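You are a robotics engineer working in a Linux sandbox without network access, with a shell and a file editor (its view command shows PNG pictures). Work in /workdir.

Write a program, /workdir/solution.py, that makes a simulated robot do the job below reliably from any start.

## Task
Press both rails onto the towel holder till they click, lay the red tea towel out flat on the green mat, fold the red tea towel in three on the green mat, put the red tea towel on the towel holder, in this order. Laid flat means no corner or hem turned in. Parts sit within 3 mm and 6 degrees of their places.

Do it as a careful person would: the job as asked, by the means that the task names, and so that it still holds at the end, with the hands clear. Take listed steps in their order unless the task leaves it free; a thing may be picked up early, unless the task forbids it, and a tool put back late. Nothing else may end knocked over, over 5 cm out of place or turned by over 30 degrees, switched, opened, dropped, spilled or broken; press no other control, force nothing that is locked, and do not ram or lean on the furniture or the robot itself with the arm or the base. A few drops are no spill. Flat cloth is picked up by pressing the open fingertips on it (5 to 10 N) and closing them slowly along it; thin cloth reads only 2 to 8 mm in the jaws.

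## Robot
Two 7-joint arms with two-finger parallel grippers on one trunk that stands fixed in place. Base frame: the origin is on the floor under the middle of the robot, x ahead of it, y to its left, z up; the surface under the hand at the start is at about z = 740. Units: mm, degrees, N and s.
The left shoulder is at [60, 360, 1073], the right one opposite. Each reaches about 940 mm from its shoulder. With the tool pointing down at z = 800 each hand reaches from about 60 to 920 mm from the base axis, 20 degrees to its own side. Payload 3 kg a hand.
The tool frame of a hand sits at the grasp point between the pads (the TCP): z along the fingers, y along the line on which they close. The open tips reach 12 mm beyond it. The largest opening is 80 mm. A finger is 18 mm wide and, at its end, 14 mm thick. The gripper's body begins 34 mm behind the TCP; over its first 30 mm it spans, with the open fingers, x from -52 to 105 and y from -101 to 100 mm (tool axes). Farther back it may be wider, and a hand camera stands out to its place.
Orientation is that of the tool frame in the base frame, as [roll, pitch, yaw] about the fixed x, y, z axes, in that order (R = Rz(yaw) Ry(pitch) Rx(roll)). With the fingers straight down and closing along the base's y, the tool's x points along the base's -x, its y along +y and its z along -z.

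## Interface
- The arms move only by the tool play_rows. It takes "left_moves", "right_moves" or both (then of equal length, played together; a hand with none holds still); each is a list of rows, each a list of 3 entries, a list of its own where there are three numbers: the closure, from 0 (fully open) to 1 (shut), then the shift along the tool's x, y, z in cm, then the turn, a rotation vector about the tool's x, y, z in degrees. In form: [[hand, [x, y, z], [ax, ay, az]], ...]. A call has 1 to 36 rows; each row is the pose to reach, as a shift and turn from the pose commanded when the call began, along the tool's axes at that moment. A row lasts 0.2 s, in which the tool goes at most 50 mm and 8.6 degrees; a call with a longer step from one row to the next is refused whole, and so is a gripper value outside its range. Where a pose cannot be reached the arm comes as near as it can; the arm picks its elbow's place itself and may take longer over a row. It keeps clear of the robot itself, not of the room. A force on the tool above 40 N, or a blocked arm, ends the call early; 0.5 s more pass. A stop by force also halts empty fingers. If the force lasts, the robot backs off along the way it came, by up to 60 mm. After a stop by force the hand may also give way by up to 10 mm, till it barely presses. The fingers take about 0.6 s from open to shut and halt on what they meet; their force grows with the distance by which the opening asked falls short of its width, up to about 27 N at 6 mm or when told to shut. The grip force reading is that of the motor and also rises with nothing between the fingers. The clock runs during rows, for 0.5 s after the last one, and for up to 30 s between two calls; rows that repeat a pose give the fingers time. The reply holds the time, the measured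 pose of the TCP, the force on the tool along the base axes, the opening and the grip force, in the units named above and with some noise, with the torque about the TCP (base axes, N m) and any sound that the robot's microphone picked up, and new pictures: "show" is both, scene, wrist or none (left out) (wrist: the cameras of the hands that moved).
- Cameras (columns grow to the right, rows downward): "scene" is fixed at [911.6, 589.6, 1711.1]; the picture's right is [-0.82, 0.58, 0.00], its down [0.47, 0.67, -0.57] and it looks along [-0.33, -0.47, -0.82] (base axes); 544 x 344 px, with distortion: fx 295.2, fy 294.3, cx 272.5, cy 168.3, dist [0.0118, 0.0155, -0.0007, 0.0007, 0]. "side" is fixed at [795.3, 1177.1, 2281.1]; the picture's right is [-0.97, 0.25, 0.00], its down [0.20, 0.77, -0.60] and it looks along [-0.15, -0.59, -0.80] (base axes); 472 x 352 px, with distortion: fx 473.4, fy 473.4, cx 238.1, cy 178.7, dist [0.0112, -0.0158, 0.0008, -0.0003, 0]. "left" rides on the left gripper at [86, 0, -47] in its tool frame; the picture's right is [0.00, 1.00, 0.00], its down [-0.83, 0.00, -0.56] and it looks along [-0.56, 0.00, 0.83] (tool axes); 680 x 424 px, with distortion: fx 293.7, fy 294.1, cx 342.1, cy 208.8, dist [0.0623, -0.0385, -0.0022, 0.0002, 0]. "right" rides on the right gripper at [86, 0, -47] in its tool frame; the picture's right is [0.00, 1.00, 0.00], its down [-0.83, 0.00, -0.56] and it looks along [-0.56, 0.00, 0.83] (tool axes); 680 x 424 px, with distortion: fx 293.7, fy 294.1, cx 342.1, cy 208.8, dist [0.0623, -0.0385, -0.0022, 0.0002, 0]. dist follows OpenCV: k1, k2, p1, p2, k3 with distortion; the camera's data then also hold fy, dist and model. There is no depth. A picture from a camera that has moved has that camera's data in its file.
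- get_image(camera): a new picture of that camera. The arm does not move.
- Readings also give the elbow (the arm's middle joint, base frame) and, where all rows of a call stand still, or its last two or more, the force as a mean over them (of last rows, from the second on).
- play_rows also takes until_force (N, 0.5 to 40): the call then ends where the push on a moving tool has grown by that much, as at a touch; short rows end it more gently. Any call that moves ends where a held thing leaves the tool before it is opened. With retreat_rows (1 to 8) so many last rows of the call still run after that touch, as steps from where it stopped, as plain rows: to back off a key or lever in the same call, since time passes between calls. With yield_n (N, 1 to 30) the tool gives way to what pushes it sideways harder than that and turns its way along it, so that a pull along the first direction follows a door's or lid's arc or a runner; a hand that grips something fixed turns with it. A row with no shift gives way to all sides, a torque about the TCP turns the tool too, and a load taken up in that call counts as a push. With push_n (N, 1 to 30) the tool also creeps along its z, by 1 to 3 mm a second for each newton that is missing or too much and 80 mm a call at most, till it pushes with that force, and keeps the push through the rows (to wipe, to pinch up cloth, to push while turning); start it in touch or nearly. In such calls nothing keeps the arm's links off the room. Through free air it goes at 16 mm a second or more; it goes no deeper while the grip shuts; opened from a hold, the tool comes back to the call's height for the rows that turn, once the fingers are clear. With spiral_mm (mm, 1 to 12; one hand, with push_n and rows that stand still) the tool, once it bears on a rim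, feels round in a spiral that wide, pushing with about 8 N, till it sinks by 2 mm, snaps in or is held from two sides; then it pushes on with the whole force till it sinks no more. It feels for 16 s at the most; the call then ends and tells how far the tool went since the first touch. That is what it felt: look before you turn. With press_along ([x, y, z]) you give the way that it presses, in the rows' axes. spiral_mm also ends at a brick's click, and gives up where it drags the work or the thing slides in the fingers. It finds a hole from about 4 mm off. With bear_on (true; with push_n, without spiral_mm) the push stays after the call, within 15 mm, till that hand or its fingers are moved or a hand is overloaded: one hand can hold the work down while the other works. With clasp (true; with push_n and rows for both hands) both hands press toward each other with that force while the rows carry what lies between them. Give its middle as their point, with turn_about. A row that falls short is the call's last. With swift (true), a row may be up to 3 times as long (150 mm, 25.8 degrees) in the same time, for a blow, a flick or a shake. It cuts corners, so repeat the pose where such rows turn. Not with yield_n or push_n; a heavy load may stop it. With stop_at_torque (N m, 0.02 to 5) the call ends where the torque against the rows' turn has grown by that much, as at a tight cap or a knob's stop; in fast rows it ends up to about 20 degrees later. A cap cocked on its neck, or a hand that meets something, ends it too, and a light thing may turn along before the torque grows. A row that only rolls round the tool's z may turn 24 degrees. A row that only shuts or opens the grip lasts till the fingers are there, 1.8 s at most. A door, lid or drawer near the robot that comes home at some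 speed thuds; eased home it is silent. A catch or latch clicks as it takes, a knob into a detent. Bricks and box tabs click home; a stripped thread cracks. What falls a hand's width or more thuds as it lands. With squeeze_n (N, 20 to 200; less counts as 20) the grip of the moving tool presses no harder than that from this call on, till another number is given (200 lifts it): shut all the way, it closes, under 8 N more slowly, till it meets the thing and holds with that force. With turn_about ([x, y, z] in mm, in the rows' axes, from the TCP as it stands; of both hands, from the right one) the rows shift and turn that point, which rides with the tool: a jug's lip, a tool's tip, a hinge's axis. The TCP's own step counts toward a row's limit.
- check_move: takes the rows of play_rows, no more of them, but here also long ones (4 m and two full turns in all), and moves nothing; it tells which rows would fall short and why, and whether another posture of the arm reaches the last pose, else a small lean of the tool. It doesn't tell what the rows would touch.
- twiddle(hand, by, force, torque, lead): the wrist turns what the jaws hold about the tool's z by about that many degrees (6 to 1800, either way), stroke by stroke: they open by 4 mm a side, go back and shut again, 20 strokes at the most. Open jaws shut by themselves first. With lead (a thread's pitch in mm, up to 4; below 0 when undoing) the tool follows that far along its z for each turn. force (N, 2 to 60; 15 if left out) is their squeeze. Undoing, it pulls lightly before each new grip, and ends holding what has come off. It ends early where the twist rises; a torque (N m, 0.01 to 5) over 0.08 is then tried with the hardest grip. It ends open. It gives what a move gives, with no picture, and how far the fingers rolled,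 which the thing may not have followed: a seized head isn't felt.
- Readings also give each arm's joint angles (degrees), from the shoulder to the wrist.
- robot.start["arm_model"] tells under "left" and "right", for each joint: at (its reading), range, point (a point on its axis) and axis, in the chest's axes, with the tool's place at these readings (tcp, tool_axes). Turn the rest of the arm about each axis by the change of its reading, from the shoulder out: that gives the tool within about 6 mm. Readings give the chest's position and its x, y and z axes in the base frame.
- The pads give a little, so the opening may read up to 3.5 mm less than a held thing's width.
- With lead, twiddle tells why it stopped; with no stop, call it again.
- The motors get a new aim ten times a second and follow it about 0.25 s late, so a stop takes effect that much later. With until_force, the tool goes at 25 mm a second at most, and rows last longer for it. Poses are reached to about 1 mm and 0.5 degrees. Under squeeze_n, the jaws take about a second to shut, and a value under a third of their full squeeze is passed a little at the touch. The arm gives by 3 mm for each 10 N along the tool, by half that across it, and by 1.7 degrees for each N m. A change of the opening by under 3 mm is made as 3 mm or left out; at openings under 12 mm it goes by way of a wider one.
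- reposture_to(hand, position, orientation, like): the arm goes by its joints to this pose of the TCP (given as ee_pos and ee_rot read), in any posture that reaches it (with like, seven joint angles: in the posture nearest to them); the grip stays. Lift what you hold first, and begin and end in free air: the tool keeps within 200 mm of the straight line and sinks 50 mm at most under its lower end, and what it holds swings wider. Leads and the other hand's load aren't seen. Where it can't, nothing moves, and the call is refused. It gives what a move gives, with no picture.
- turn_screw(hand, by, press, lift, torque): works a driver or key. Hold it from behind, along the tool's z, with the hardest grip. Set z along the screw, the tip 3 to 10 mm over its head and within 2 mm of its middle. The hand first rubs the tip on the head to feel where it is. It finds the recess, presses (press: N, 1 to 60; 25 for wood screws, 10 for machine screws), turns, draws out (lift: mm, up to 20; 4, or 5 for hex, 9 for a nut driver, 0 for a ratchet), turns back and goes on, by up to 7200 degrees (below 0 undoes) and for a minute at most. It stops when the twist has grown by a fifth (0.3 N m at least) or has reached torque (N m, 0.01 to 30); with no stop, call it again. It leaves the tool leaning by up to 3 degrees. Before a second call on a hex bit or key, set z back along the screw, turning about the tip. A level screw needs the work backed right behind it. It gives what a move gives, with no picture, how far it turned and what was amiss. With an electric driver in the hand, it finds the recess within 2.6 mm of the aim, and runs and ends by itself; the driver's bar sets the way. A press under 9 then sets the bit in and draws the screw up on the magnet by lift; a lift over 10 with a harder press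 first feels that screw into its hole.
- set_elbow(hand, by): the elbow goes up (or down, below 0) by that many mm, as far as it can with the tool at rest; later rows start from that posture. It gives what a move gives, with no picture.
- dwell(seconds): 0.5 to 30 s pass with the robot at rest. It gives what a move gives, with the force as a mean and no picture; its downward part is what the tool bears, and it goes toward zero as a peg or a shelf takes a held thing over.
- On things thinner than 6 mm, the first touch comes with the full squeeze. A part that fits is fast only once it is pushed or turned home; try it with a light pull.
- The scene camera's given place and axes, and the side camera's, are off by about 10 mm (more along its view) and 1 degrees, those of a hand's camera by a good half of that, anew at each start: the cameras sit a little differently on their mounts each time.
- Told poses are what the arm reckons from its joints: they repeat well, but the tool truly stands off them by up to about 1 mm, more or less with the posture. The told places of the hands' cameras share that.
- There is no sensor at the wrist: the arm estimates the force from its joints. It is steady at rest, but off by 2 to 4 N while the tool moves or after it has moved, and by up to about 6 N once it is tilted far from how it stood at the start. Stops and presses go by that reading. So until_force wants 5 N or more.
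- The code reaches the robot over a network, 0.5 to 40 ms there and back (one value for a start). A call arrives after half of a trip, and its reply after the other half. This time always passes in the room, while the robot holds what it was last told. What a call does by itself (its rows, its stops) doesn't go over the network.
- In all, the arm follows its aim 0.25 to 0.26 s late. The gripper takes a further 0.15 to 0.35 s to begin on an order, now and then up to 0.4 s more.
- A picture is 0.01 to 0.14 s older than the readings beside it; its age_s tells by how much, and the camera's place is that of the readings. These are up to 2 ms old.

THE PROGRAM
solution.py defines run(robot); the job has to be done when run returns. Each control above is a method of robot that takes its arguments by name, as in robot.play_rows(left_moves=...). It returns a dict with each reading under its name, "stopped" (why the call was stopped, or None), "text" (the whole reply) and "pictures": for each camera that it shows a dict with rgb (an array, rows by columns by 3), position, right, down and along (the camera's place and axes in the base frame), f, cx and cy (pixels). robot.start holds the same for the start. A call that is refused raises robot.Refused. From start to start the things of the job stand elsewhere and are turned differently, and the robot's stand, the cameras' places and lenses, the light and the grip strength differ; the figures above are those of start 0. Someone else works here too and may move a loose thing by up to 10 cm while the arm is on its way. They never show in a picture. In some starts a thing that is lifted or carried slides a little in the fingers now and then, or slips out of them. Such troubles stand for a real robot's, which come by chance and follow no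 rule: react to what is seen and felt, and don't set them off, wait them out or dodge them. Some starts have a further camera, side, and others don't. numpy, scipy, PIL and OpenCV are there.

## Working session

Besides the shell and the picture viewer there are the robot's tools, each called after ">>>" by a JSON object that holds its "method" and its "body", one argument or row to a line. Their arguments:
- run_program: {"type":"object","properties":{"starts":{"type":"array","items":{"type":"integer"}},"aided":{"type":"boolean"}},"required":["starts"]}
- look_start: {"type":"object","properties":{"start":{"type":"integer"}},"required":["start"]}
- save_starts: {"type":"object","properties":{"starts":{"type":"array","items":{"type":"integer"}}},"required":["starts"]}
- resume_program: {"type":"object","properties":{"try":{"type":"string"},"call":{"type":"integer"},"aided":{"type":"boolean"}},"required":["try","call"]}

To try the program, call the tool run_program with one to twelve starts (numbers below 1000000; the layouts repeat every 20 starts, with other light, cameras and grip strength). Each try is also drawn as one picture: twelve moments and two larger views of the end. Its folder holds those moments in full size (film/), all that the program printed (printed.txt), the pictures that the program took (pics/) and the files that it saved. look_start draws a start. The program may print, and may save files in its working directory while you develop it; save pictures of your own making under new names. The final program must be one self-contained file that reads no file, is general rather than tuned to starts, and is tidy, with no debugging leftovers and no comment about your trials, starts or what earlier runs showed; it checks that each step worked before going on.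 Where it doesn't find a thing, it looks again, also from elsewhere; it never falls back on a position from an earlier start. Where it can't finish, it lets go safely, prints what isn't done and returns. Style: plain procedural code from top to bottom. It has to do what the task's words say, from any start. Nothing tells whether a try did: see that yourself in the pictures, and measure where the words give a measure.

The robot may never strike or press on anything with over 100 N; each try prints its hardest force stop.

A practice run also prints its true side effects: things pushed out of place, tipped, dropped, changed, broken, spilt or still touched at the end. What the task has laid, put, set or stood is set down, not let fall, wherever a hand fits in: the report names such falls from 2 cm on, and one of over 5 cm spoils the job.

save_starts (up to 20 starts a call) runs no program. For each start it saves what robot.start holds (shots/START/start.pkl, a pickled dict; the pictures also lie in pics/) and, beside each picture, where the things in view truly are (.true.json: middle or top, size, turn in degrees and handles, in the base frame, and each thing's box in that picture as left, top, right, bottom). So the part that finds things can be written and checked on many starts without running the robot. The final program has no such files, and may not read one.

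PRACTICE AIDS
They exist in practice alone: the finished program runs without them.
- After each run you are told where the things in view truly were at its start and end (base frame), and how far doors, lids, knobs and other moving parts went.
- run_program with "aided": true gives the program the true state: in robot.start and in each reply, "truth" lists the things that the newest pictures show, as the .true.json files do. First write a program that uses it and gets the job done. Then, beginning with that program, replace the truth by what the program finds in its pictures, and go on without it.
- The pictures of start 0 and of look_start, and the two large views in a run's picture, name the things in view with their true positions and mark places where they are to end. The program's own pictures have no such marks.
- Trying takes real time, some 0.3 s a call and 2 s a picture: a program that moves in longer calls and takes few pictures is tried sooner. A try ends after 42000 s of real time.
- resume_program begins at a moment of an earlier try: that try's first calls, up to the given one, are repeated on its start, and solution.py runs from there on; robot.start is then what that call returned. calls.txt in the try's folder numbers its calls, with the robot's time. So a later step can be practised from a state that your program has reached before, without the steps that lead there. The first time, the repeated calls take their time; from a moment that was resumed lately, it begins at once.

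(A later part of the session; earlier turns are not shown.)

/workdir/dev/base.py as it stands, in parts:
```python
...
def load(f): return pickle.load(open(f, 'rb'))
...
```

View /tmp/a1.png

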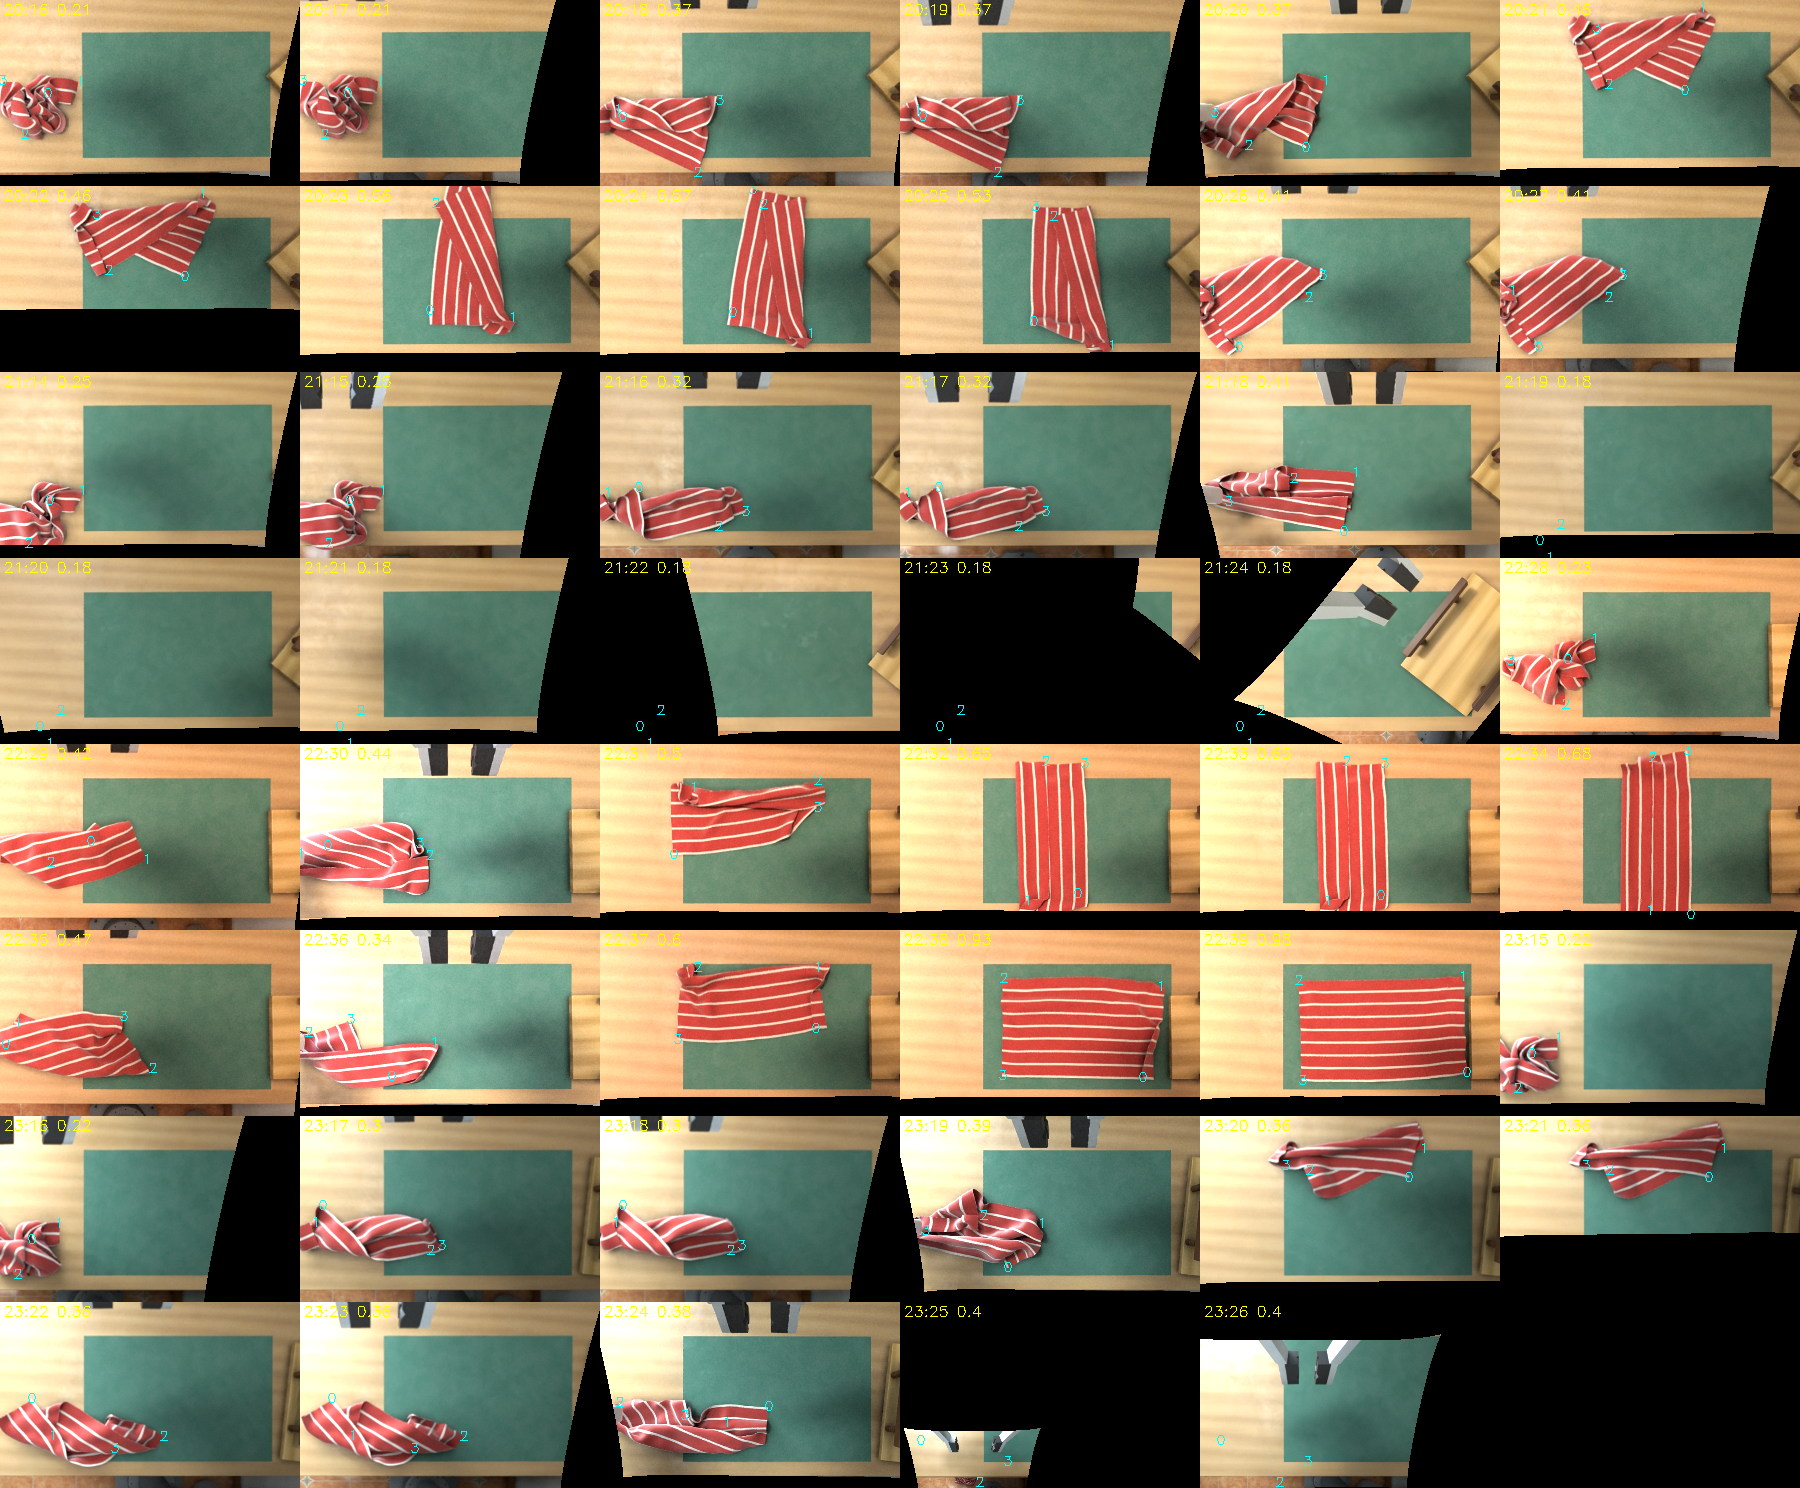

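View /tmp/a2.png

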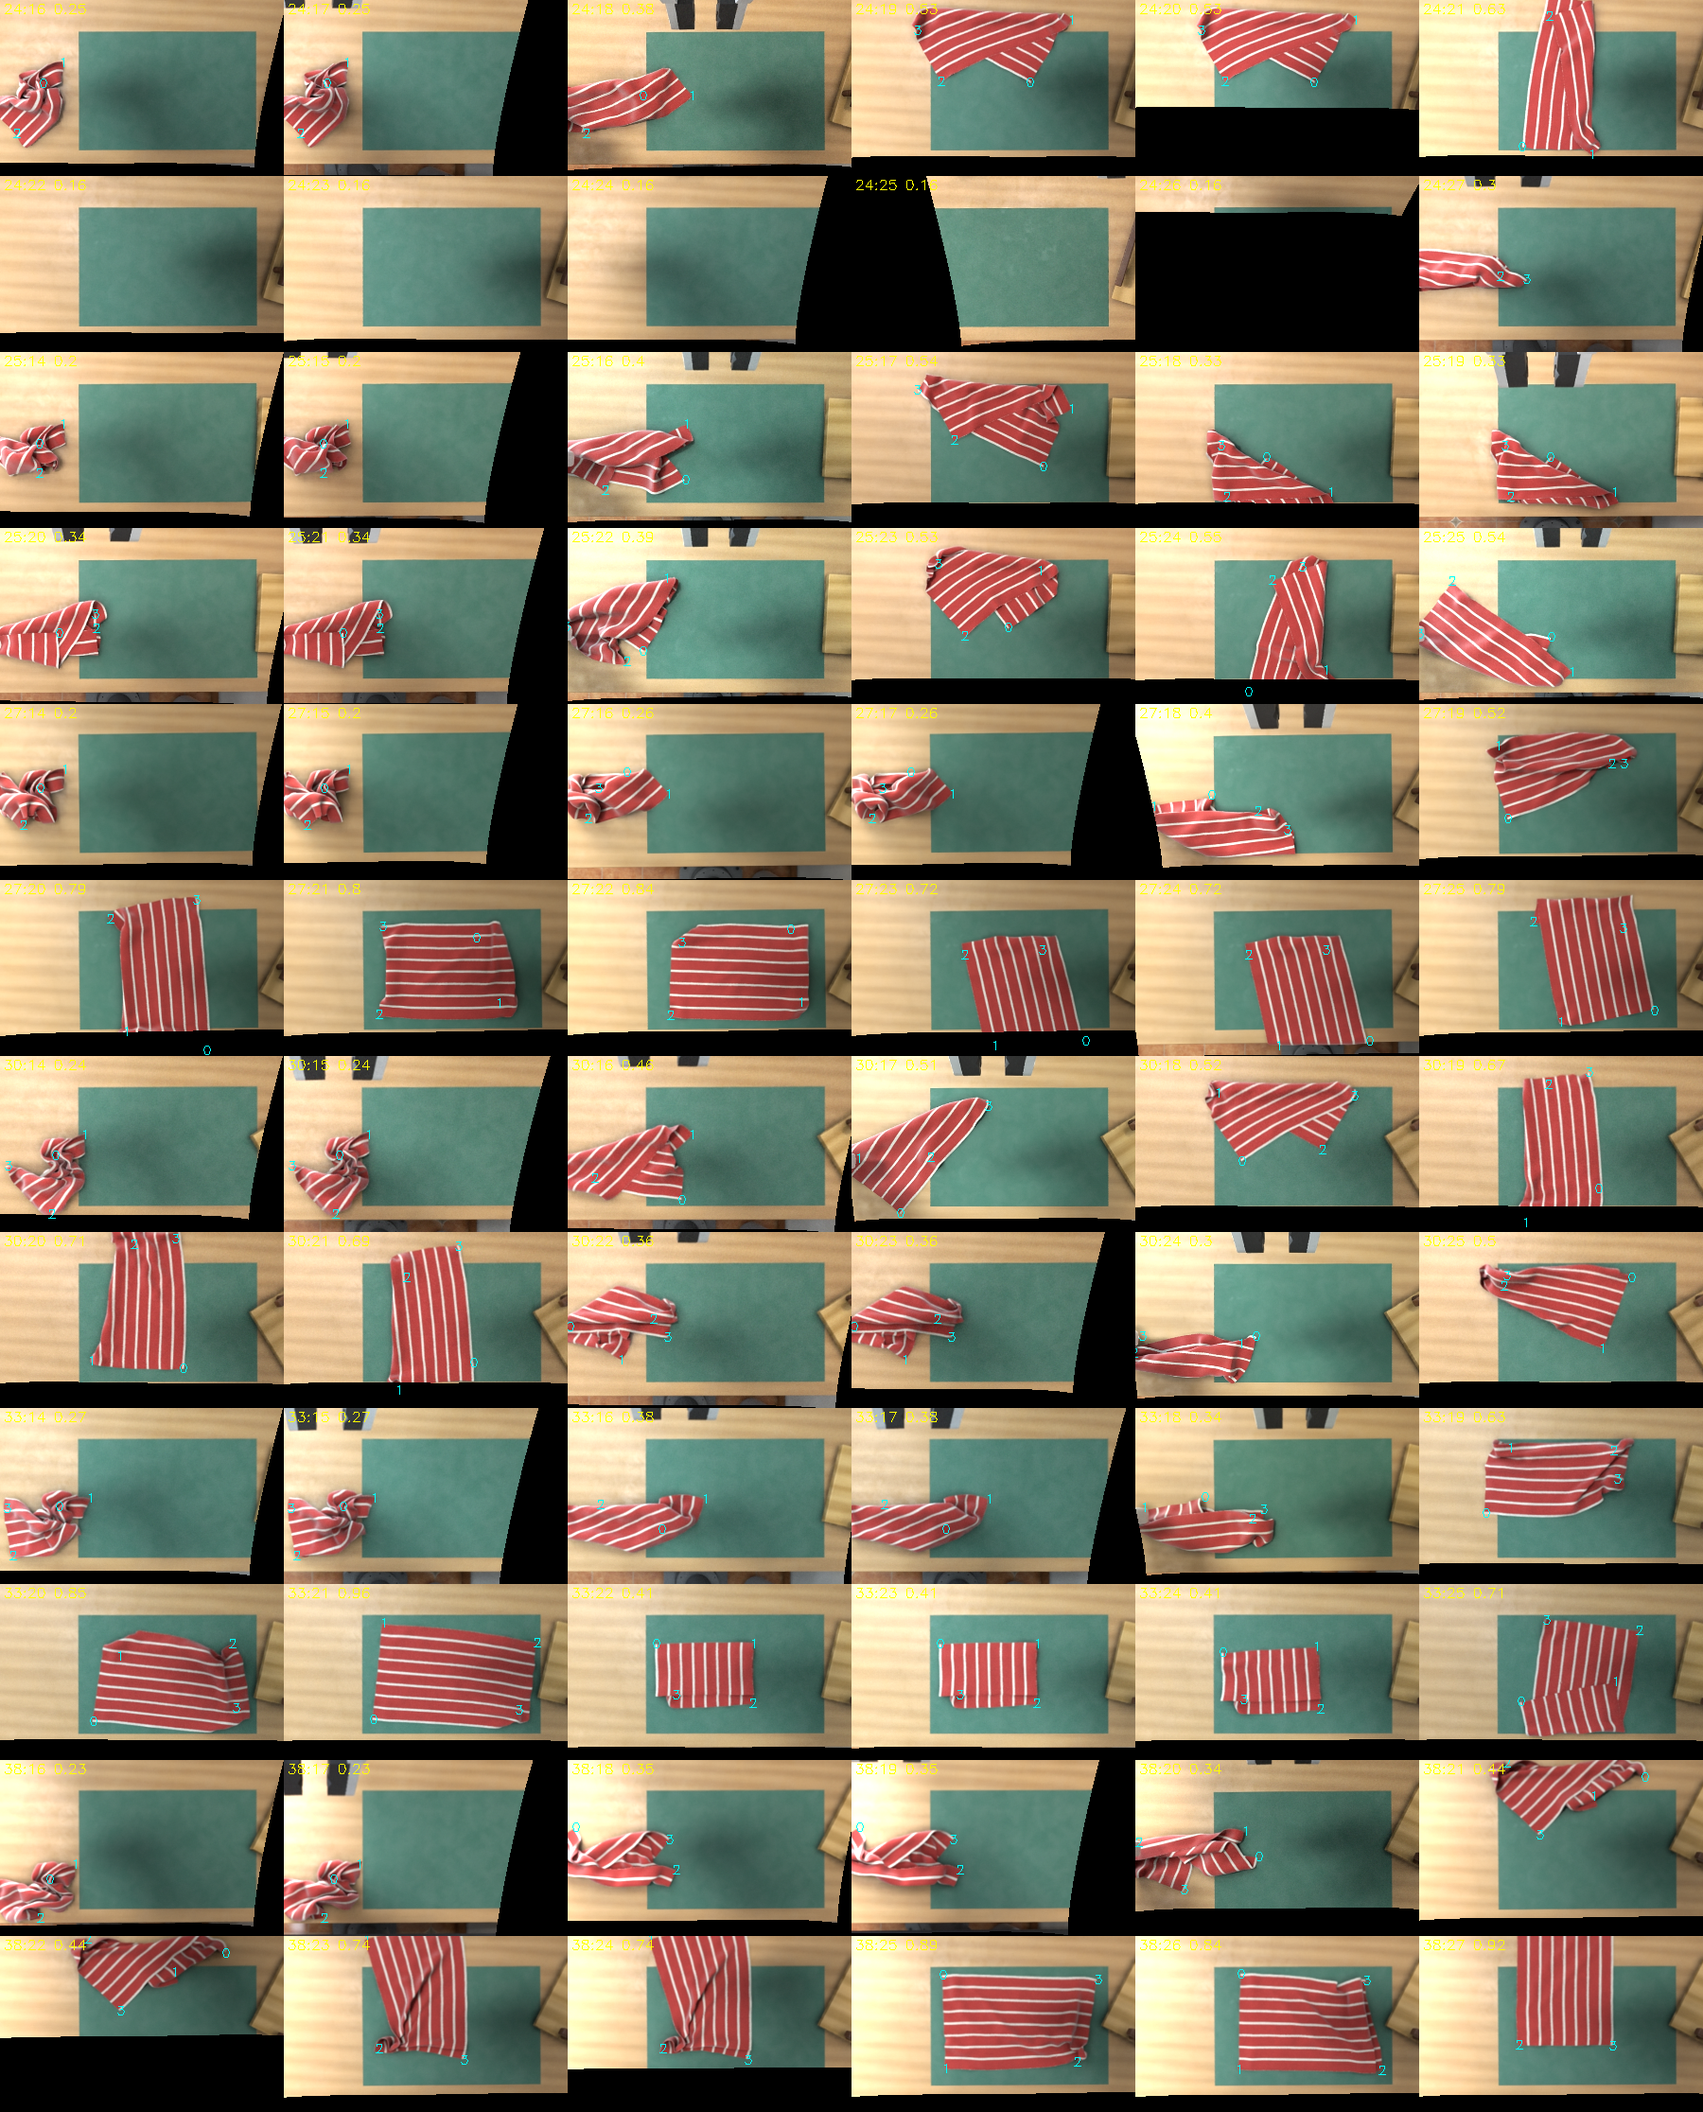

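```bash
cd /workdir && head -c 1500 runs/020_start27/calls.txt; echo; for s in 20 21 22 23 24 25 27 30 33 38; do echo "== $s"; grep -E "! call" runs/020_start$s/log.txt | grep -v -E "push_n|until_force" | sed -E 's/out of reach, approached as far as the arm can/OOR/g; s/  +/ /g' | cut -c1-260 | head -12; done
```

```text
1 1.6 s play_rows
2 1.6 s get_image
3 1.6 s get_image
4 7.0 s play_rows
5 7.0 s get_image
6 7.0 s get_image
7 11.0 s play_rows
8 11.0 s get_image
9 11.1 s get_image
10 14.5 s play_rows
11 14.5 s get_image
12 18.1 s play_rows
13 18.1 s get_image
14 19.2 s play_rows
15 20.8 s play_rows
16 22.1 s play_rows
17 23.4 s play_rows
18 24.5 s play_rows
19 26.4 s play_rows
20 28.4 s play_rows
21 30.3 s play_rows
22 31.5 s play_rows
23 34.8 s play_rows
24 34.8 s get_image
25 38.4 s play_rows
26 38.4 s get_image
27 39.4 s play_rows
28 41.0 s play_rows
29 42.4 s play_rows
30 43.7 s play_rows
31 44.8 s play_rows
32 46.1 s play_rows
33 47.2 s play_rows
34 48.3 s play_rows
35 49.4 s play_rows
36 50.7 s play_rows
37 51.8 s play_rows
38 53.0 s play_rows
39 54.1 s play_rows
40 55.4 s play_rows
41 56.5 s play_rows
42 57.7 s play_rows
43 58.9 s play_rows
44 60.7 s play_rows
45 62.6 s play_rows
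46 64.1 s play_rows
47 65.3 s play_rows
48 68.6 s play_rows
49 68.6 s get_image
50 71.8 s play_rows
51 71.8 s get_image
52 72.8 s play_rows
53 74.5 s play_rows
54 75.7 s play_rows
55 77.8 s play_rows
56 78.9 s play_rows
57 80.0 s play_rows
58 83.2 s play_rows
59 83.2 s get_image
60 86.4 s play_rows
61 86.4 s get_image
62 88.8 s play_rows
63 88.8 s get_image
64 91.3 s play_rows
65 92.6 s play_rows
66 95.5 s play_rows
67 96.4 s play_rows
68 101.1 s play_rows
69 104.8 s play_rows
70 106.2 s play_rows
71 107.3 s play_rows
72 110.2 s play_rows
73 110.2 s get_image
74 112.4 s play_rows
75 112.4 s get_image
76 114.
== 20
 84.0 350 ! call 65 {} r [541.1, -412.5, 844.2] F[-2.0, 1.2, -2.0] w44.1 miss 11 []
 119.5 504 ! call 92 {} r [410.3, -257.9, 849.9] F[-2.5, 1.2, -0.5] w44.1 miss 7 []
 151.9 653 ! call 112 {} l [500.5, 303.5, 768.5] F[0.7, 0.8, -0.2] w7.3 miss 7 []
 234.6 1388 ! call 145 {} l [519.5, 39.4, 761.8] F[1.0, 0.1, -1.1] w3.1 r [675.3, -39.6, 762.5] F[-1.5, -1.2, -0.9] w2.8 miss 6 []
 244.5 1499 ! call 148 {} l [378.8, 119.2, 756.9] F[0.9, 1.5, 0.4] w3.1 r [379.3, -66.8, 760.0] F[0.6, -3.4, 8.4] w2.8 miss 6 []
 407.0 3233 ! call 211 {} l [658.0, -77.8, 761.5] F[-1.0, 1.4, -4.4] w7.0 miss 6 []
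 460.7 3746 ! call 236 {} l [656.8, 283.1, 820.4] F[-0.2, 0.8, -1.3] w60.2 r [659.8, -128.8, 822.5] F[-1.9, -0.9, 1.0] w59.8 miss 7 []
 577.3 4728 ! call 286 {} l [633.2, 217.2, 761.6] F[-0.7, -0.1, -1.3] w5.2 r [578.4, -32.0, 763.6] F[-1.3, 0.3, 0.2] w3.1 miss 5 []
 613.8 5018 ! call 307 {} l [802.4, 189.5, 760.8] F[-1.6, 1.1, -1.9] w1.8 miss 7 []
 676.3 5566 ! call 333 {} l [656.9, 288.6, 819.2] F[-0.3, 1.1, -2.0] w60.2 r [660.6, -139.3, 827.8] F[0.0, 0.3, -0.2] w59.5 miss 8 []
 805.1 6419 ! call 381 {} l [413.2, 130.6, 764.8] F[1.2, 1.3, -1.6] w4.2 r [664.0, 66.7, 761.3] F[-0.6, -0.7, -0.6] w2.4 miss 5 []
== 21
 38.6 150 ! call 28 {} r [708.5, -126.4, 844.8] F[1.0, 1.8, -1.1] w44.1 miss 13 []
 59.0 227 ! call 41 {} r [581.5, -281.4, 848.2] F[2.1, 2.3, -1.5] w44.1 miss 9 []
 145.8 798 ! call 81 {} r [574.3, 128.8, 762.0] F[-0.4, 0.9, 0.1] w3.6 miss 5 []
 172.5 943 ! call 99 {} r [706.2, -304.4, 792.6] F[-0.1, 0.2, 1.4] w18.1 miss 1 ['heard: pop']
 177.8 970 ! call 101 {} r [706.8, -125.7, 792.9] F[0.8, 2.4, -0.2] w44.1 miss 0 ['heard: snap']
== 22
 22.7 75 ! call 17 {} r [443.7, -364.9, 806.7] F[-0.2, 0.8, 0.6] w0.0 miss 1 stopped in row 4 (right hand): the held thing left the tool; the commanded pose is now the []
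 45.5 158 ! call 32 {} r [642.9, -362.3, 846.5] F[-0.8, 1.1, 0.0] w43.9 miss 11 []
 56.8 196 ! call 39 {} r [470.1, -459.6, 766.3] F[-0.1, 2.8, 2.4] w17.9 miss 2 stopped in row 1 (right hand): the force on the tool passed its limit at 52 N (the reading []
 174.8 653 ! call 117 {} r [443.2, -366.6, 849.8] F[0.0, 1.1, 0.9] w43.9 miss 8 []
 188.2 695 ! call 125 {} r [643.4, -454.4, 793.7] F[-0.7, 3.4, -1.8] w18.6 miss 1 ['heard: pop']
 269.4 1263 ! call 164 {} r [472.9, 89.2, 765.0] F[-0.6, 1.8, -0.6] w2.8 miss 5 []
 300.9 1512 ! call 175 {} l [704.5, 158.5, 763.7] F[-1.0, -2.5, 0.9] w4.1 r [544.9, 154.6, 762.2] F[-0.1, 2.1, 0.8] w2.8 miss 6 []
 311.3 1654 ! call 178 {} l [419.3, 87.4, 759.1] F[2.6, -0.4, 8.2] w4.1 r [417.2, -81.3, 760.4] F[2.3, 3.2, 9.6] w1.8 miss 6 []
 336.4 1842 ! call 189 {} l [734.3, -59.2, 767.5] F[-1.0, -3.0, -0.2] w60.0 r [440.8, -73.2, 766.3] F[0.4, 2.2, 0.1] w60.3 miss 70 stopped in row 2 (left hand): the arm was blocked (arm near the other arm); the commanded []
 347.7 1882 ! call 193 {} l [739.2, 113.6, 850.1] F[-0.6, -2.0, 0.7] w60.0 r [733.2, -66.1, 850.1] F[-0.9, 2.2, 1.1] w59.6 miss 13 ['left hand OOR: row 16 (row 16: the arm would meet the other arm; short by 12.0 mm and 0.0 degrees)']
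 359.4 1990 ! call 197 {} l [712.1, 99.2, 761.7] F[0.6, -2.4, 0.4] w3.9 r [704.9, -66.2, 761.5] F[-0.2, 2.6, 0.0] w2.3 miss 7 []
 491.5 3307 ! call 248 {} l [687.1, 75.7, 761.6] F[-1.8, -1.0, -0.2] w3.0 r [681.7, -209.2, 761.2] F[-0.4, 1.6, -0.4] w3.0 miss 5 []
== 23
 29.8 108 ! call 22 {} r [441.6, -344.6, 849.0] F[-0.6, 0.6, -0.9] w43.9 miss 8 []
 59.7 229 ! call 43 {} r [460.7, -145.7, 847.8] F[-2.1, -0.4, -1.3] w43.9 miss 9 []
 72.5 273 ! call 51 {} r [461.7, -252.5, 793.6] F[-1.2, 4.4, 1.4] w17.9 miss 2 ['heard: pop']
 223.6 1445 ! call 119 {} l [310.3, 326.7, 1071.0] F[0.5, -1.0, -1.2] w10.8 r [310.3, -71.4, 1070.8] F[-2.5, 0.7, 0.2] w3.2 miss 2 stopped in row 12 (right hand): the arm was blocked (forearm on something outside); the co []
 225.7 1469 ! call 120 {} l [311.2, 325.9, 767.9] F[-0.3, 0.6, 1.0] w10.8 miss 1 stopped in row 7 (right hand): the held thing left the tool; the commanded pose is now the []
 229.0 1489 ! call 122 {} l [311.5, 326.4, 793.0] F[-1.1, -0.6, 0.9] w60.0 r [308.4, -69.1, 1100.6] F[-4.4, 1.7, 1.4] w60.3 miss 45 stopped in row 3 (right hand): the arm was blocked (forearm on something outside); the com []
 229.8 1492 ! call 123 {} l [311.6, 326.3, 794.4] F[0.6, 0.5, 2.2] w60.0 r [308.9, -69.2, 1097.7] F[-2.1, 0.6, -0.7] w60.3 miss 480 stopped in row 2 (right hand): the arm was blocked (forearm on something outside); the com []
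 233.4 1504 ! call 126 {} l [415.5, 246.6, 930.0] F[-0.5, -0.1, 1.0] w14.3 r [378.4, -151.4, 1087.3] F[-2.3, 1.5, 0.1] w14.5 miss 308 stopped in row 9 (right hand): the arm was blocked (forearm on something outside); the com []
 235.1 1511 ! call 128 {} l [417.8, 249.9, 934.0] F[0.2, 0.3, 0.9] w14.3 r [378.8, -155.0, 1084.6] F[-1.6, 0.6, -0.5] w14.5 miss 261 stopped in row 2 (right hand): the arm was blocked (forearm on something outside); the com []
 254.1 1585 ! call 142 {} l [400.3, 480.6, 1059.8] F[0.3, 1.3, -0.6] w14.3 r [422.5, -291.4, 1042.1] F[-2.0, 0.8, 0.5] w14.0 miss 84 stopped in row 9 (right hand): the arm was blocked (forearm on something outside); the com []
== 24
 37.8 147 ! call 25 {} r [472.9, -532.2, 845.2] F[0.6, -0.5, 0.3] w44.0 miss 12 []
 112.0 464 ! call 80 {} r [528.0, -344.8, 847.8] F[0.5, -1.9, 0.9] w44.0 miss 9 []
 146.6 629 ! call 100 {} l [432.0, 364.2, 754.5] F[-2.2, 0.9, 7.6] w2.9 miss 12 stopped in row 1 (left hand): the force on the tool passed its limit at 50 N (the readings []
 202.1 1072 ! call 121 {} l [534.9, -79.3, 762.5] F[1.8, -0.3, -1.5] w2.5 r [682.9, -166.8, 764.7] F[0.7, -0.1, 0.8] w3.9 miss 5 []
 279.0 1754 ! call 151 {} l [767.0, 31.0, 762.7] F[1.1, 0.0, -0.6] w4.4 miss 6 []
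 510.3 3964 ! call 248 {} l [508.6, -180.2, 760.2] F[0.1, -0.1, -0.6] w2.8 miss 5 []
 545.2 4291 ! call 259 {} l [657.4, 157.6, 754.9] F[-1.8, 1.5, 1.6] w2.8 r [660.9, -211.7, 759.2] F[-2.0, -1.1, 9.4] w2.4 miss 5 []
 671.7 5216 ! call 308 {} l [356.6, -216.5, 761.3] F[0.3, 0.7, -0.6] w3.2 r [568.4, -259.0, 762.6] F[0.5, -0.1, 0.0] w6.2 miss 6 []
 683.1 5321 ! call 311 {} l [375.4, 92.6, 760.8] F[1.4, 1.0, 0.4] w3.1 r [381.3, -138.6, 755.3] F[-0.1, -1.4, 5.4] w4.7 miss 7 []
 702.9 5422 ! call 321 {} l [683.3, -94.4, 761.4] F[0.9, 1.2, -0.4] w2.5 r [409.7, -139.5, 763.7] F[0.5, -0.4, -0.5] w12.7 miss 5 []
 757.0 5837 ! call 343 {} r [527.5, -343.4, 793.3] F[-0.9, -7.8, 2.1] w18.0 miss 1 ['heard: pop']
 758.6 5845 ! call 344 {} r [527.4, -343.0, 793.3] F[-0.3, -3.1, 1.4] w44.0 miss 0 ['heard: snap']
== 25
 30.4 111 ! call 22 {} r [426.6, -382.1, 849.0] F[1.0, 0.2, -1.0] w43.9 miss 8 []
 52.8 198 ! call 36 {} r [624.4, -396.2, 843.2] F[0.3, -0.8, 2.5] w43.9 miss 13 []
 134.0 774 ! call 75 {} l [593.1, 49.2, 760.6] F[-1.3, -0.6, -1.3] w3.1 r [671.8, -164.8, 762.5] F[-0.6, -0.5, 0.9] w2.7 miss 6 []
 216.9 1481 ! call 108 {} r [604.1, 139.6, 762.1] F[0.8, 0.2, 1.0] w4.4 miss 6 []
 226.7 1608 ! call 111 {} l [663.1, 194.9, 762.9] F[-3.6, -0.1, 8.7] w3.7 r [659.7, -145.2, 757.5] F[-1.5, -0.8, 2.0] w4.4 miss 9 []
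 230.8 1657 ! call 113 {} l [662.2, 195.7, 823.8] F[1.1, -2.2, -1.9] w60.2 r [659.6, -144.6, 827.3] F[0.1, -0.4, 0.6] w60.2 miss 9 []
 247.8 1805 ! call 119 {} l [553.9, 10.4, 762.5] F[-0.7, -0.5, -1.7] w2.7 r [666.9, -111.9, 764.7] F[2.2, -1.2, -0.7] w5.1 miss 5 []
 258.0 1949 ! call 122 {} l [377.0, 95.9, 757.6] F[0.5, -2.0, 1.1] w2.7 r [376.2, -89.8, 761.1] F[2.4, 0.2, 7.6] w5.1 miss 8 []
 282.0 2158 ! call 130 {} l [680.5, -80.7, 760.4] F[-0.3, -1.6, -2.4] w2.7 miss 7 []
 403.4 3376 ! call 178 {} l [634.2, -153.9, 760.8] F[-0.6, -0.7, -1.7] w4.1 miss 6 []
 440.2 3739 ! call 192 {} l [474.6, 432.2, 779.1] F[-0.7, -0.8, -1.9] w3.4 miss 5 []
 467.4 4033 ! call 203 {} l [658.8, 195.7, 822.8] F[-0.9, -0.7, -1.1] w59.8 r [660.3, -144.3, 823.4] F[0.1, -1.1, 0.6] w60.2 miss 5 []
== 27
 31.5 113 ! call 22 {} r [534.0, -391.8, 848.4] F[1.4, 2.2, -3.1] w43.9 miss 9 []
 65.3 256 ! call 47 {} r [631.8, -217.2, 847.4] F[1.0, 1.8, -0.9] w43.9 miss 10 []
 144.7 851 ! call 87 {} r [419.6, 105.8, 762.0] F[1.1, 3.8, -0.3] w4.3 miss 5 []
 172.7 1083 ! call 98 {} l [711.2, 267.8, 761.5] F[1.6, -0.5, 0.2] w4.9 r [529.1, 206.5, 761.7] F[0.4, 2.2, -1.2] w2.9 miss 6 []
 205.0 1363 ! call 109 {} l [708.0, -27.4, 760.6] F[-0.1, -1.6, -2.0] w3.2 r [465.7, -55.5, 763.0] F[2.0, 1.8, 2.2] w2.9 miss 6 []
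 219.6 1518 ! call 114 {} l [678.2, 219.5, 832.7] F[1.0, -2.4, -0.4] w62.1 r [681.2, -96.3, 831.4] F[0.7, 1.0, -0.9] w62.3 miss 5 []
 246.4 1738 ! call 123 {} l [442.0, 180.9, 753.8] F[0.7, -1.3, 4.7] w3.1 r [439.4, -79.5, 761.8] F[2.9, 0.9, 9.3] w2.5 miss 8 []
 277.3 1971 ! call 132 {} l [436.0, 162.6, 765.3] F[3.0, -2.6, -1.3] w2.9 r [648.6, 125.6, 762.3] F[-1.2, 1.8, 2.0] w2.5 miss 5 []
 286.7 2078 ! call 135 {} l [595.0, 163.3, 878.6] F[1.0, -1.3, -0.9] w2.9 r [605.9, -54.3, 870.7] F[-0.6, 3.3, -0.5] w2.5 miss 198 ['left hand OOR: row 13 (row 13: the arm would meet the other arm; short by 13.0 mm and 0.0 degrees)']
 309.9 2224 ! call 146 {} l [578.5, 182.0, 761.5] F[1.3, -1.0, -1.0] w2.9 r [592.4, -69.4, 761.5] F[0.0, 2.9, 1.4] w2.9 miss 5 []
 346.0 2609 ! call 157 {} l [714.9, -66.9, 761.2] F[-0.2, -1.7, -0.3] w4.1 r [525.7, -121.2, 761.3] F[0.2, 2.2, -2.5] w2.9 miss 8 []
 356.2 2832 ! call 160 {} l [678.6, 164.2, 758.5] F[-4.3, -3.8, 13.3] w4.0 r [676.7, -64.0, 756.5] F[-2.4, 2.7, 8.9] w2.9 miss 5 []
== 30
 31.9 116 ! call 22 {} r [452.7, -495.6, 847.1] F[1.2, -0.1, 0.7] w43.9 miss 9 []
 51.6 191 ! call 35 {} r [620.4, -387.4, 849.4] F[-0.9, -1.9, 1.6] w43.9 miss 8 []
 340.7 2825 ! call 152 {} l [380.8, 106.6, 756.1] F[2.6, 0.6, 7.6] w3.1 r [376.9, -99.2, 759.7] F[0.9, 0.2, 3.8] w2.6 miss 6 []
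 366.4 3031 ! call 160 {} l [429.8, 106.9, 765.1] F[-0.5, -0.2, 0.8] w3.4 r [691.1, 74.4, 762.5] F[-1.0, 0.6, 0.6] w2.9 miss 7 []
 474.7 3970 ! call 193 {} l [684.7, -102.8, 764.4] F[0.9, -0.2, 2.1] w2.9 r [423.1, -108.6, 761.7] F[-2.5, -1.5, 0.0] w2.9 miss 5 []
 598.6 4960 ! call 233 {} l [403.0, 79.7, 758.3] F[2.2, 1.1, 11.1] w3.4 r [399.8, -159.3, 757.8] F[-4.0, -5.1, 15.3] w2.6 miss 5 []
 645.2 5285 ! call 253 {} r [621.1, -388.1, 792.9] F[-1.3, -4.7, 1.4] w17.9 miss 2 ['heard: pop']
 647.2 5293 ! call 254 {} r [621.1, -388.1, 792.9] F[-1.4, -1.1, 1.3] w43.9 miss 0 ['heard: snap']
== 33
 43.2 175 ! call 34 {} r [619.8, -339.7, 847.5] F[0.3, 0.6, -1.5] w43.9 miss 9 []
 63.2 249 ! call 47 {} r [425.8, -290.4, 849.6] F[0.6, 1.0, -1.2] w43.9 miss 7 []
 119.7 565 ! call 79 {} l [510.7, 127.0, 761.2] F[-0.6, 1.1, -3.8] w2.7 miss 5 []
 149.7 860 ! call 91 {} l [658.2, 253.3, 755.5] F[-1.4, 2.2, 2.4] w2.7 r [662.5, -100.6, 760.4] F[-3.7, 0.5, 11.8] w3.1 miss 6 []
 153.6 893 ! call 93 {} l [658.1, 253.4, 823.0] F[0.4, 0.7, -3.6] w60.4 r [660.8, -100.2, 822.8] F[0.8, -0.3, 0.0] w59.8 miss 8 []
 166.6 970 ! call 99 {} l [480.3, 214.0, 763.1] F[-0.5, -1.7, -3.9] w3.1 r [548.5, -31.7, 762.1] F[0.0, 1.5, -1.0] w2.5 miss 5 []
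 257.4 1732 ! call 133 {} l [533.2, 212.6, 763.8] F[-0.7, -0.3, -4.6] w9.0 r [539.1, -44.0, 764.4] F[0.0, 1.7, -0.7] w0.0 miss 5 []
 274.7 1866 ! call 141 {} l [515.1, 210.2, 763.5] F[-1.3, 0.8, -3.7] w12.9 r [491.0, -41.6, 765.7] F[-0.5, 1.9, -0.3] w2.9 miss 5 []
 305.6 2150 ! call 152 {} l [603.1, 121.0, 760.4] F[-2.1, -1.5, -2.2] w2.5 r [573.5, -130.4, 762.3] F[-0.2, 2.6, -0.4] w3.0 miss 6 []
 336.6 2438 ! call 163 {} l [693.7, 151.7, 760.2] F[-1.4, -0.9, -4.1] w2.5 r [439.1, 133.9, 762.0] F[-0.4, 1.0, -0.9] w3.4 miss 7 []
 368.7 2789 ! call 174 {} l [646.2, 134.9, 761.3] F[-1.2, -0.6, -4.0] w5.7 r [641.1, -109.7, 761.3] F[-1.0, 1.2, -1.1] w2.5 miss 6 []
 381.9 2938 ! call 179 {} l [636.9, 165.8, 829.3] F[-1.4, 0.7, -1.9] w62.2 r [637.6, -165.6, 830.7] F[-0.4, 0.8, -1.2] w62.1 miss 6 []
== 38
 96.4 400 ! call 76 {} r [537.0, -427.9, 848.0] F[0.7, 1.3, -0.7] w44.1 miss 9 []
 132.2 543 ! call 103 {} r [361.7, -330.6, 849.0] F[0.6, -0.1, -1.1] w44.1 miss 7 []
 228.8 1317 ! call 149 {} l [657.3, 215.9, 819.5] F[0.6, 1.0, -0.6] w59.5 r [658.5, -158.9, 821.8] F[0.0, -0.2, -0.8] w60.5 miss 8 []
 281.0 1714 ! call 170 {} l [664.3, -64.3, 760.5] F[-0.5, 0.9, -0.3] w2.8 r [399.1, -89.5, 763.5] F[-0.2, 0.4, -0.9] w3.1 miss 6 []
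 349.4 2288 ! call 192 {} l [303.7, 58.2, 764.8] F[-1.1, 0.1, -0.1] w2.4 r [561.4, 51.4, 761.5] F[-0.5, -0.3, -0.6] w2.8 miss 5 []
 385.6 2659 ! call 205 {} l [437.3, -116.1, 762.8] F[-0.9, 0.8, -0.7] w2.8 r [679.8, -116.9, 761.6] F[-0.7, 1.2, -1.5] w2.8 miss 6 []
 492.3 3597 ! call 241 {} l [457.2, 156.1, 763.3] F[1.4, 0.0, 1.1] w3.1 r [681.5, 131.1, 761.0] F[0.1, 0.2, -2.2] w3.5 miss 8 []
 573.4 4214 ! call 266 {} l [375.6, -131.7, 763.3] F[0.3, 1.3, -0.4] w3.1 r [631.0, -180.3, 761.1] F[0.3, 0.4, -1.8] w3.1 miss 5 []
 586.5 4346 ! call 271 {} l [308.5, 136.8, 755.5] F[0.2, -0.1, 0.3] w61.9 r [309.0, -234.0, 755.1] F[0.2, 0.7, 5.3] w61.6 miss 80 stopped in row 1 (right hand): the force on the tool passed its limit at 54 N (the reading []
 642.8 4725 ! call 293 {} l [406.1, 128.5, 788.8] F[-0.4, 0.0, -0.4] w59.5 r [656.5, 95.5, 808.7] F[1.1, 0.9, -0.8] w59.8 miss 48 ['left hand OOR: row 2 (row 2: the arm would meet the other arm; short by 21.0 mm and 0.0 degrees)']
 643.5 4727 ! call 294 {} l [405.9, 128.6, 800.9] F[-1.2, 0.9, 1.0] w59.5 r [657.3, 94.4, 829.1] F[0.2, 0.4, -1.0] w59.8 miss 579 ['left hand OOR: row 1 (row 1: the arm would meet the other arm; short by 19.0 mm and 0.0 degrees)']
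 644.9 4733 ! call 296 {} l [406.0, 128.7, 801.9] F[-0.6, 1.3, -0.6] w13.6 r [657.5, 94.5, 839.6] F[0.1, 0.3, -1.1] w13.6 miss 575 ['left hand OOR: row 1 (row 1: the arm would meet the other arm; short by 23.0 mm and 0.0 degrees)']
```

```bash
cd /workdir && python3 -c "
import pickle,json
d=pickle.load(open('shots/0/start.pkl','rb'))
print(d.keys())
for h in ('left','right'):
    m=d['arm_model'][h]
    print(h, json.dumps(m)[:1500])
"
```

```text
dict_keys(['stopped', 'text', 'time_s', 'left_ee_pos', 'left_ee_rot', 'left_contact_force', 'left_wrist_torque', 'left_width', 'left_grip_force', 'left_joint angles', 'left_elbow', 'right_ee_pos', 'right_ee_rot', 'right_contact_force', 'right_wrist_torque', 'right_width', 'right_grip_force', 'right_joint angles', 'right_elbow', 'chest position', 'chest axes', 'pictures', 'arm_model'])
left {"at": [4.77, -25.11, 6.63, 140.79, 3.12, 64.14, 9.39], "range": [[-164.0, 164.0], [-99.0, 99.0], [-164.0, 164.0], [6.0, 174.0], [-164.0, 164.0], [-33.0, 179.0], [-209.0, 119.0]], "point": [[60.0, 360.0, 0.0], [60.0, 360.0, 0.0], [-73.6, 371.2, 286.1], [-0.5, 355.5, 320.9], [375.2, 288.6, 228.0], [375.2, 288.6, 228.0], [462.2, 274.2, 121.1]], "axis": [[0.0, 0.0, -1.0], [0.0832, 0.9965, 0.0], [0.4228, -0.0353, -0.9055], [0.1868, 0.9812, 0.049], [-0.8882, 0.1474, 0.4352], [0.1637, 0.9865, -0.0001], [-0.001, 0.0002, 1.0]], "slides": [false, false, false, false, false, false, false], "tcp": [462.3, 274.2, 21.1], "tool_axes": [[-1.0, 0.0005, -0.001], [0.0005, 1.0, -0.0002], [0.001, -0.0002, -1.0]]}
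right {"at": [9.92, -0.53, 4.29, 123.11, 0.05, 57.41, 14.14], "range": [[-164.0, 164.0], [-99.0, 99.0], [-164.0, 164.0], [6.0, 174.0], [-164.0, 164.0], [-33.0, 179.0], [-209.0, 119.0]], "point": [[60.0, -360.0, 0.0], [60.0, -360.0, 0.0], [57.1, -360.5, 316.0], [137.1, -340.3, 316.8], [493.9, -250.1, 179.5], [493.9, -250.1, 179.5], [579.2, -228.5, 72.6]], "axis": [[0.0, 0.0, 1.0], [-0.1722, 0.9851, 0.0], [-0.0092, -0.0016, 1.0], [-0.2453, 0.9694, -0.0007], [0.817, 0.2064, -0.5384], [-0.2449, 0.9696, 0.0], [0.0003, 0.0001, -1.0]], "slides": [false, false, false, false, false, false, false], "tcp": [579.3, -228.5, -27.4], "tool_axes": [[-1.0, -0.0007, -0.0003], [-0.0007, 1.0, 0.0001], [0.0003, 0.0001, -1.0]]}
```

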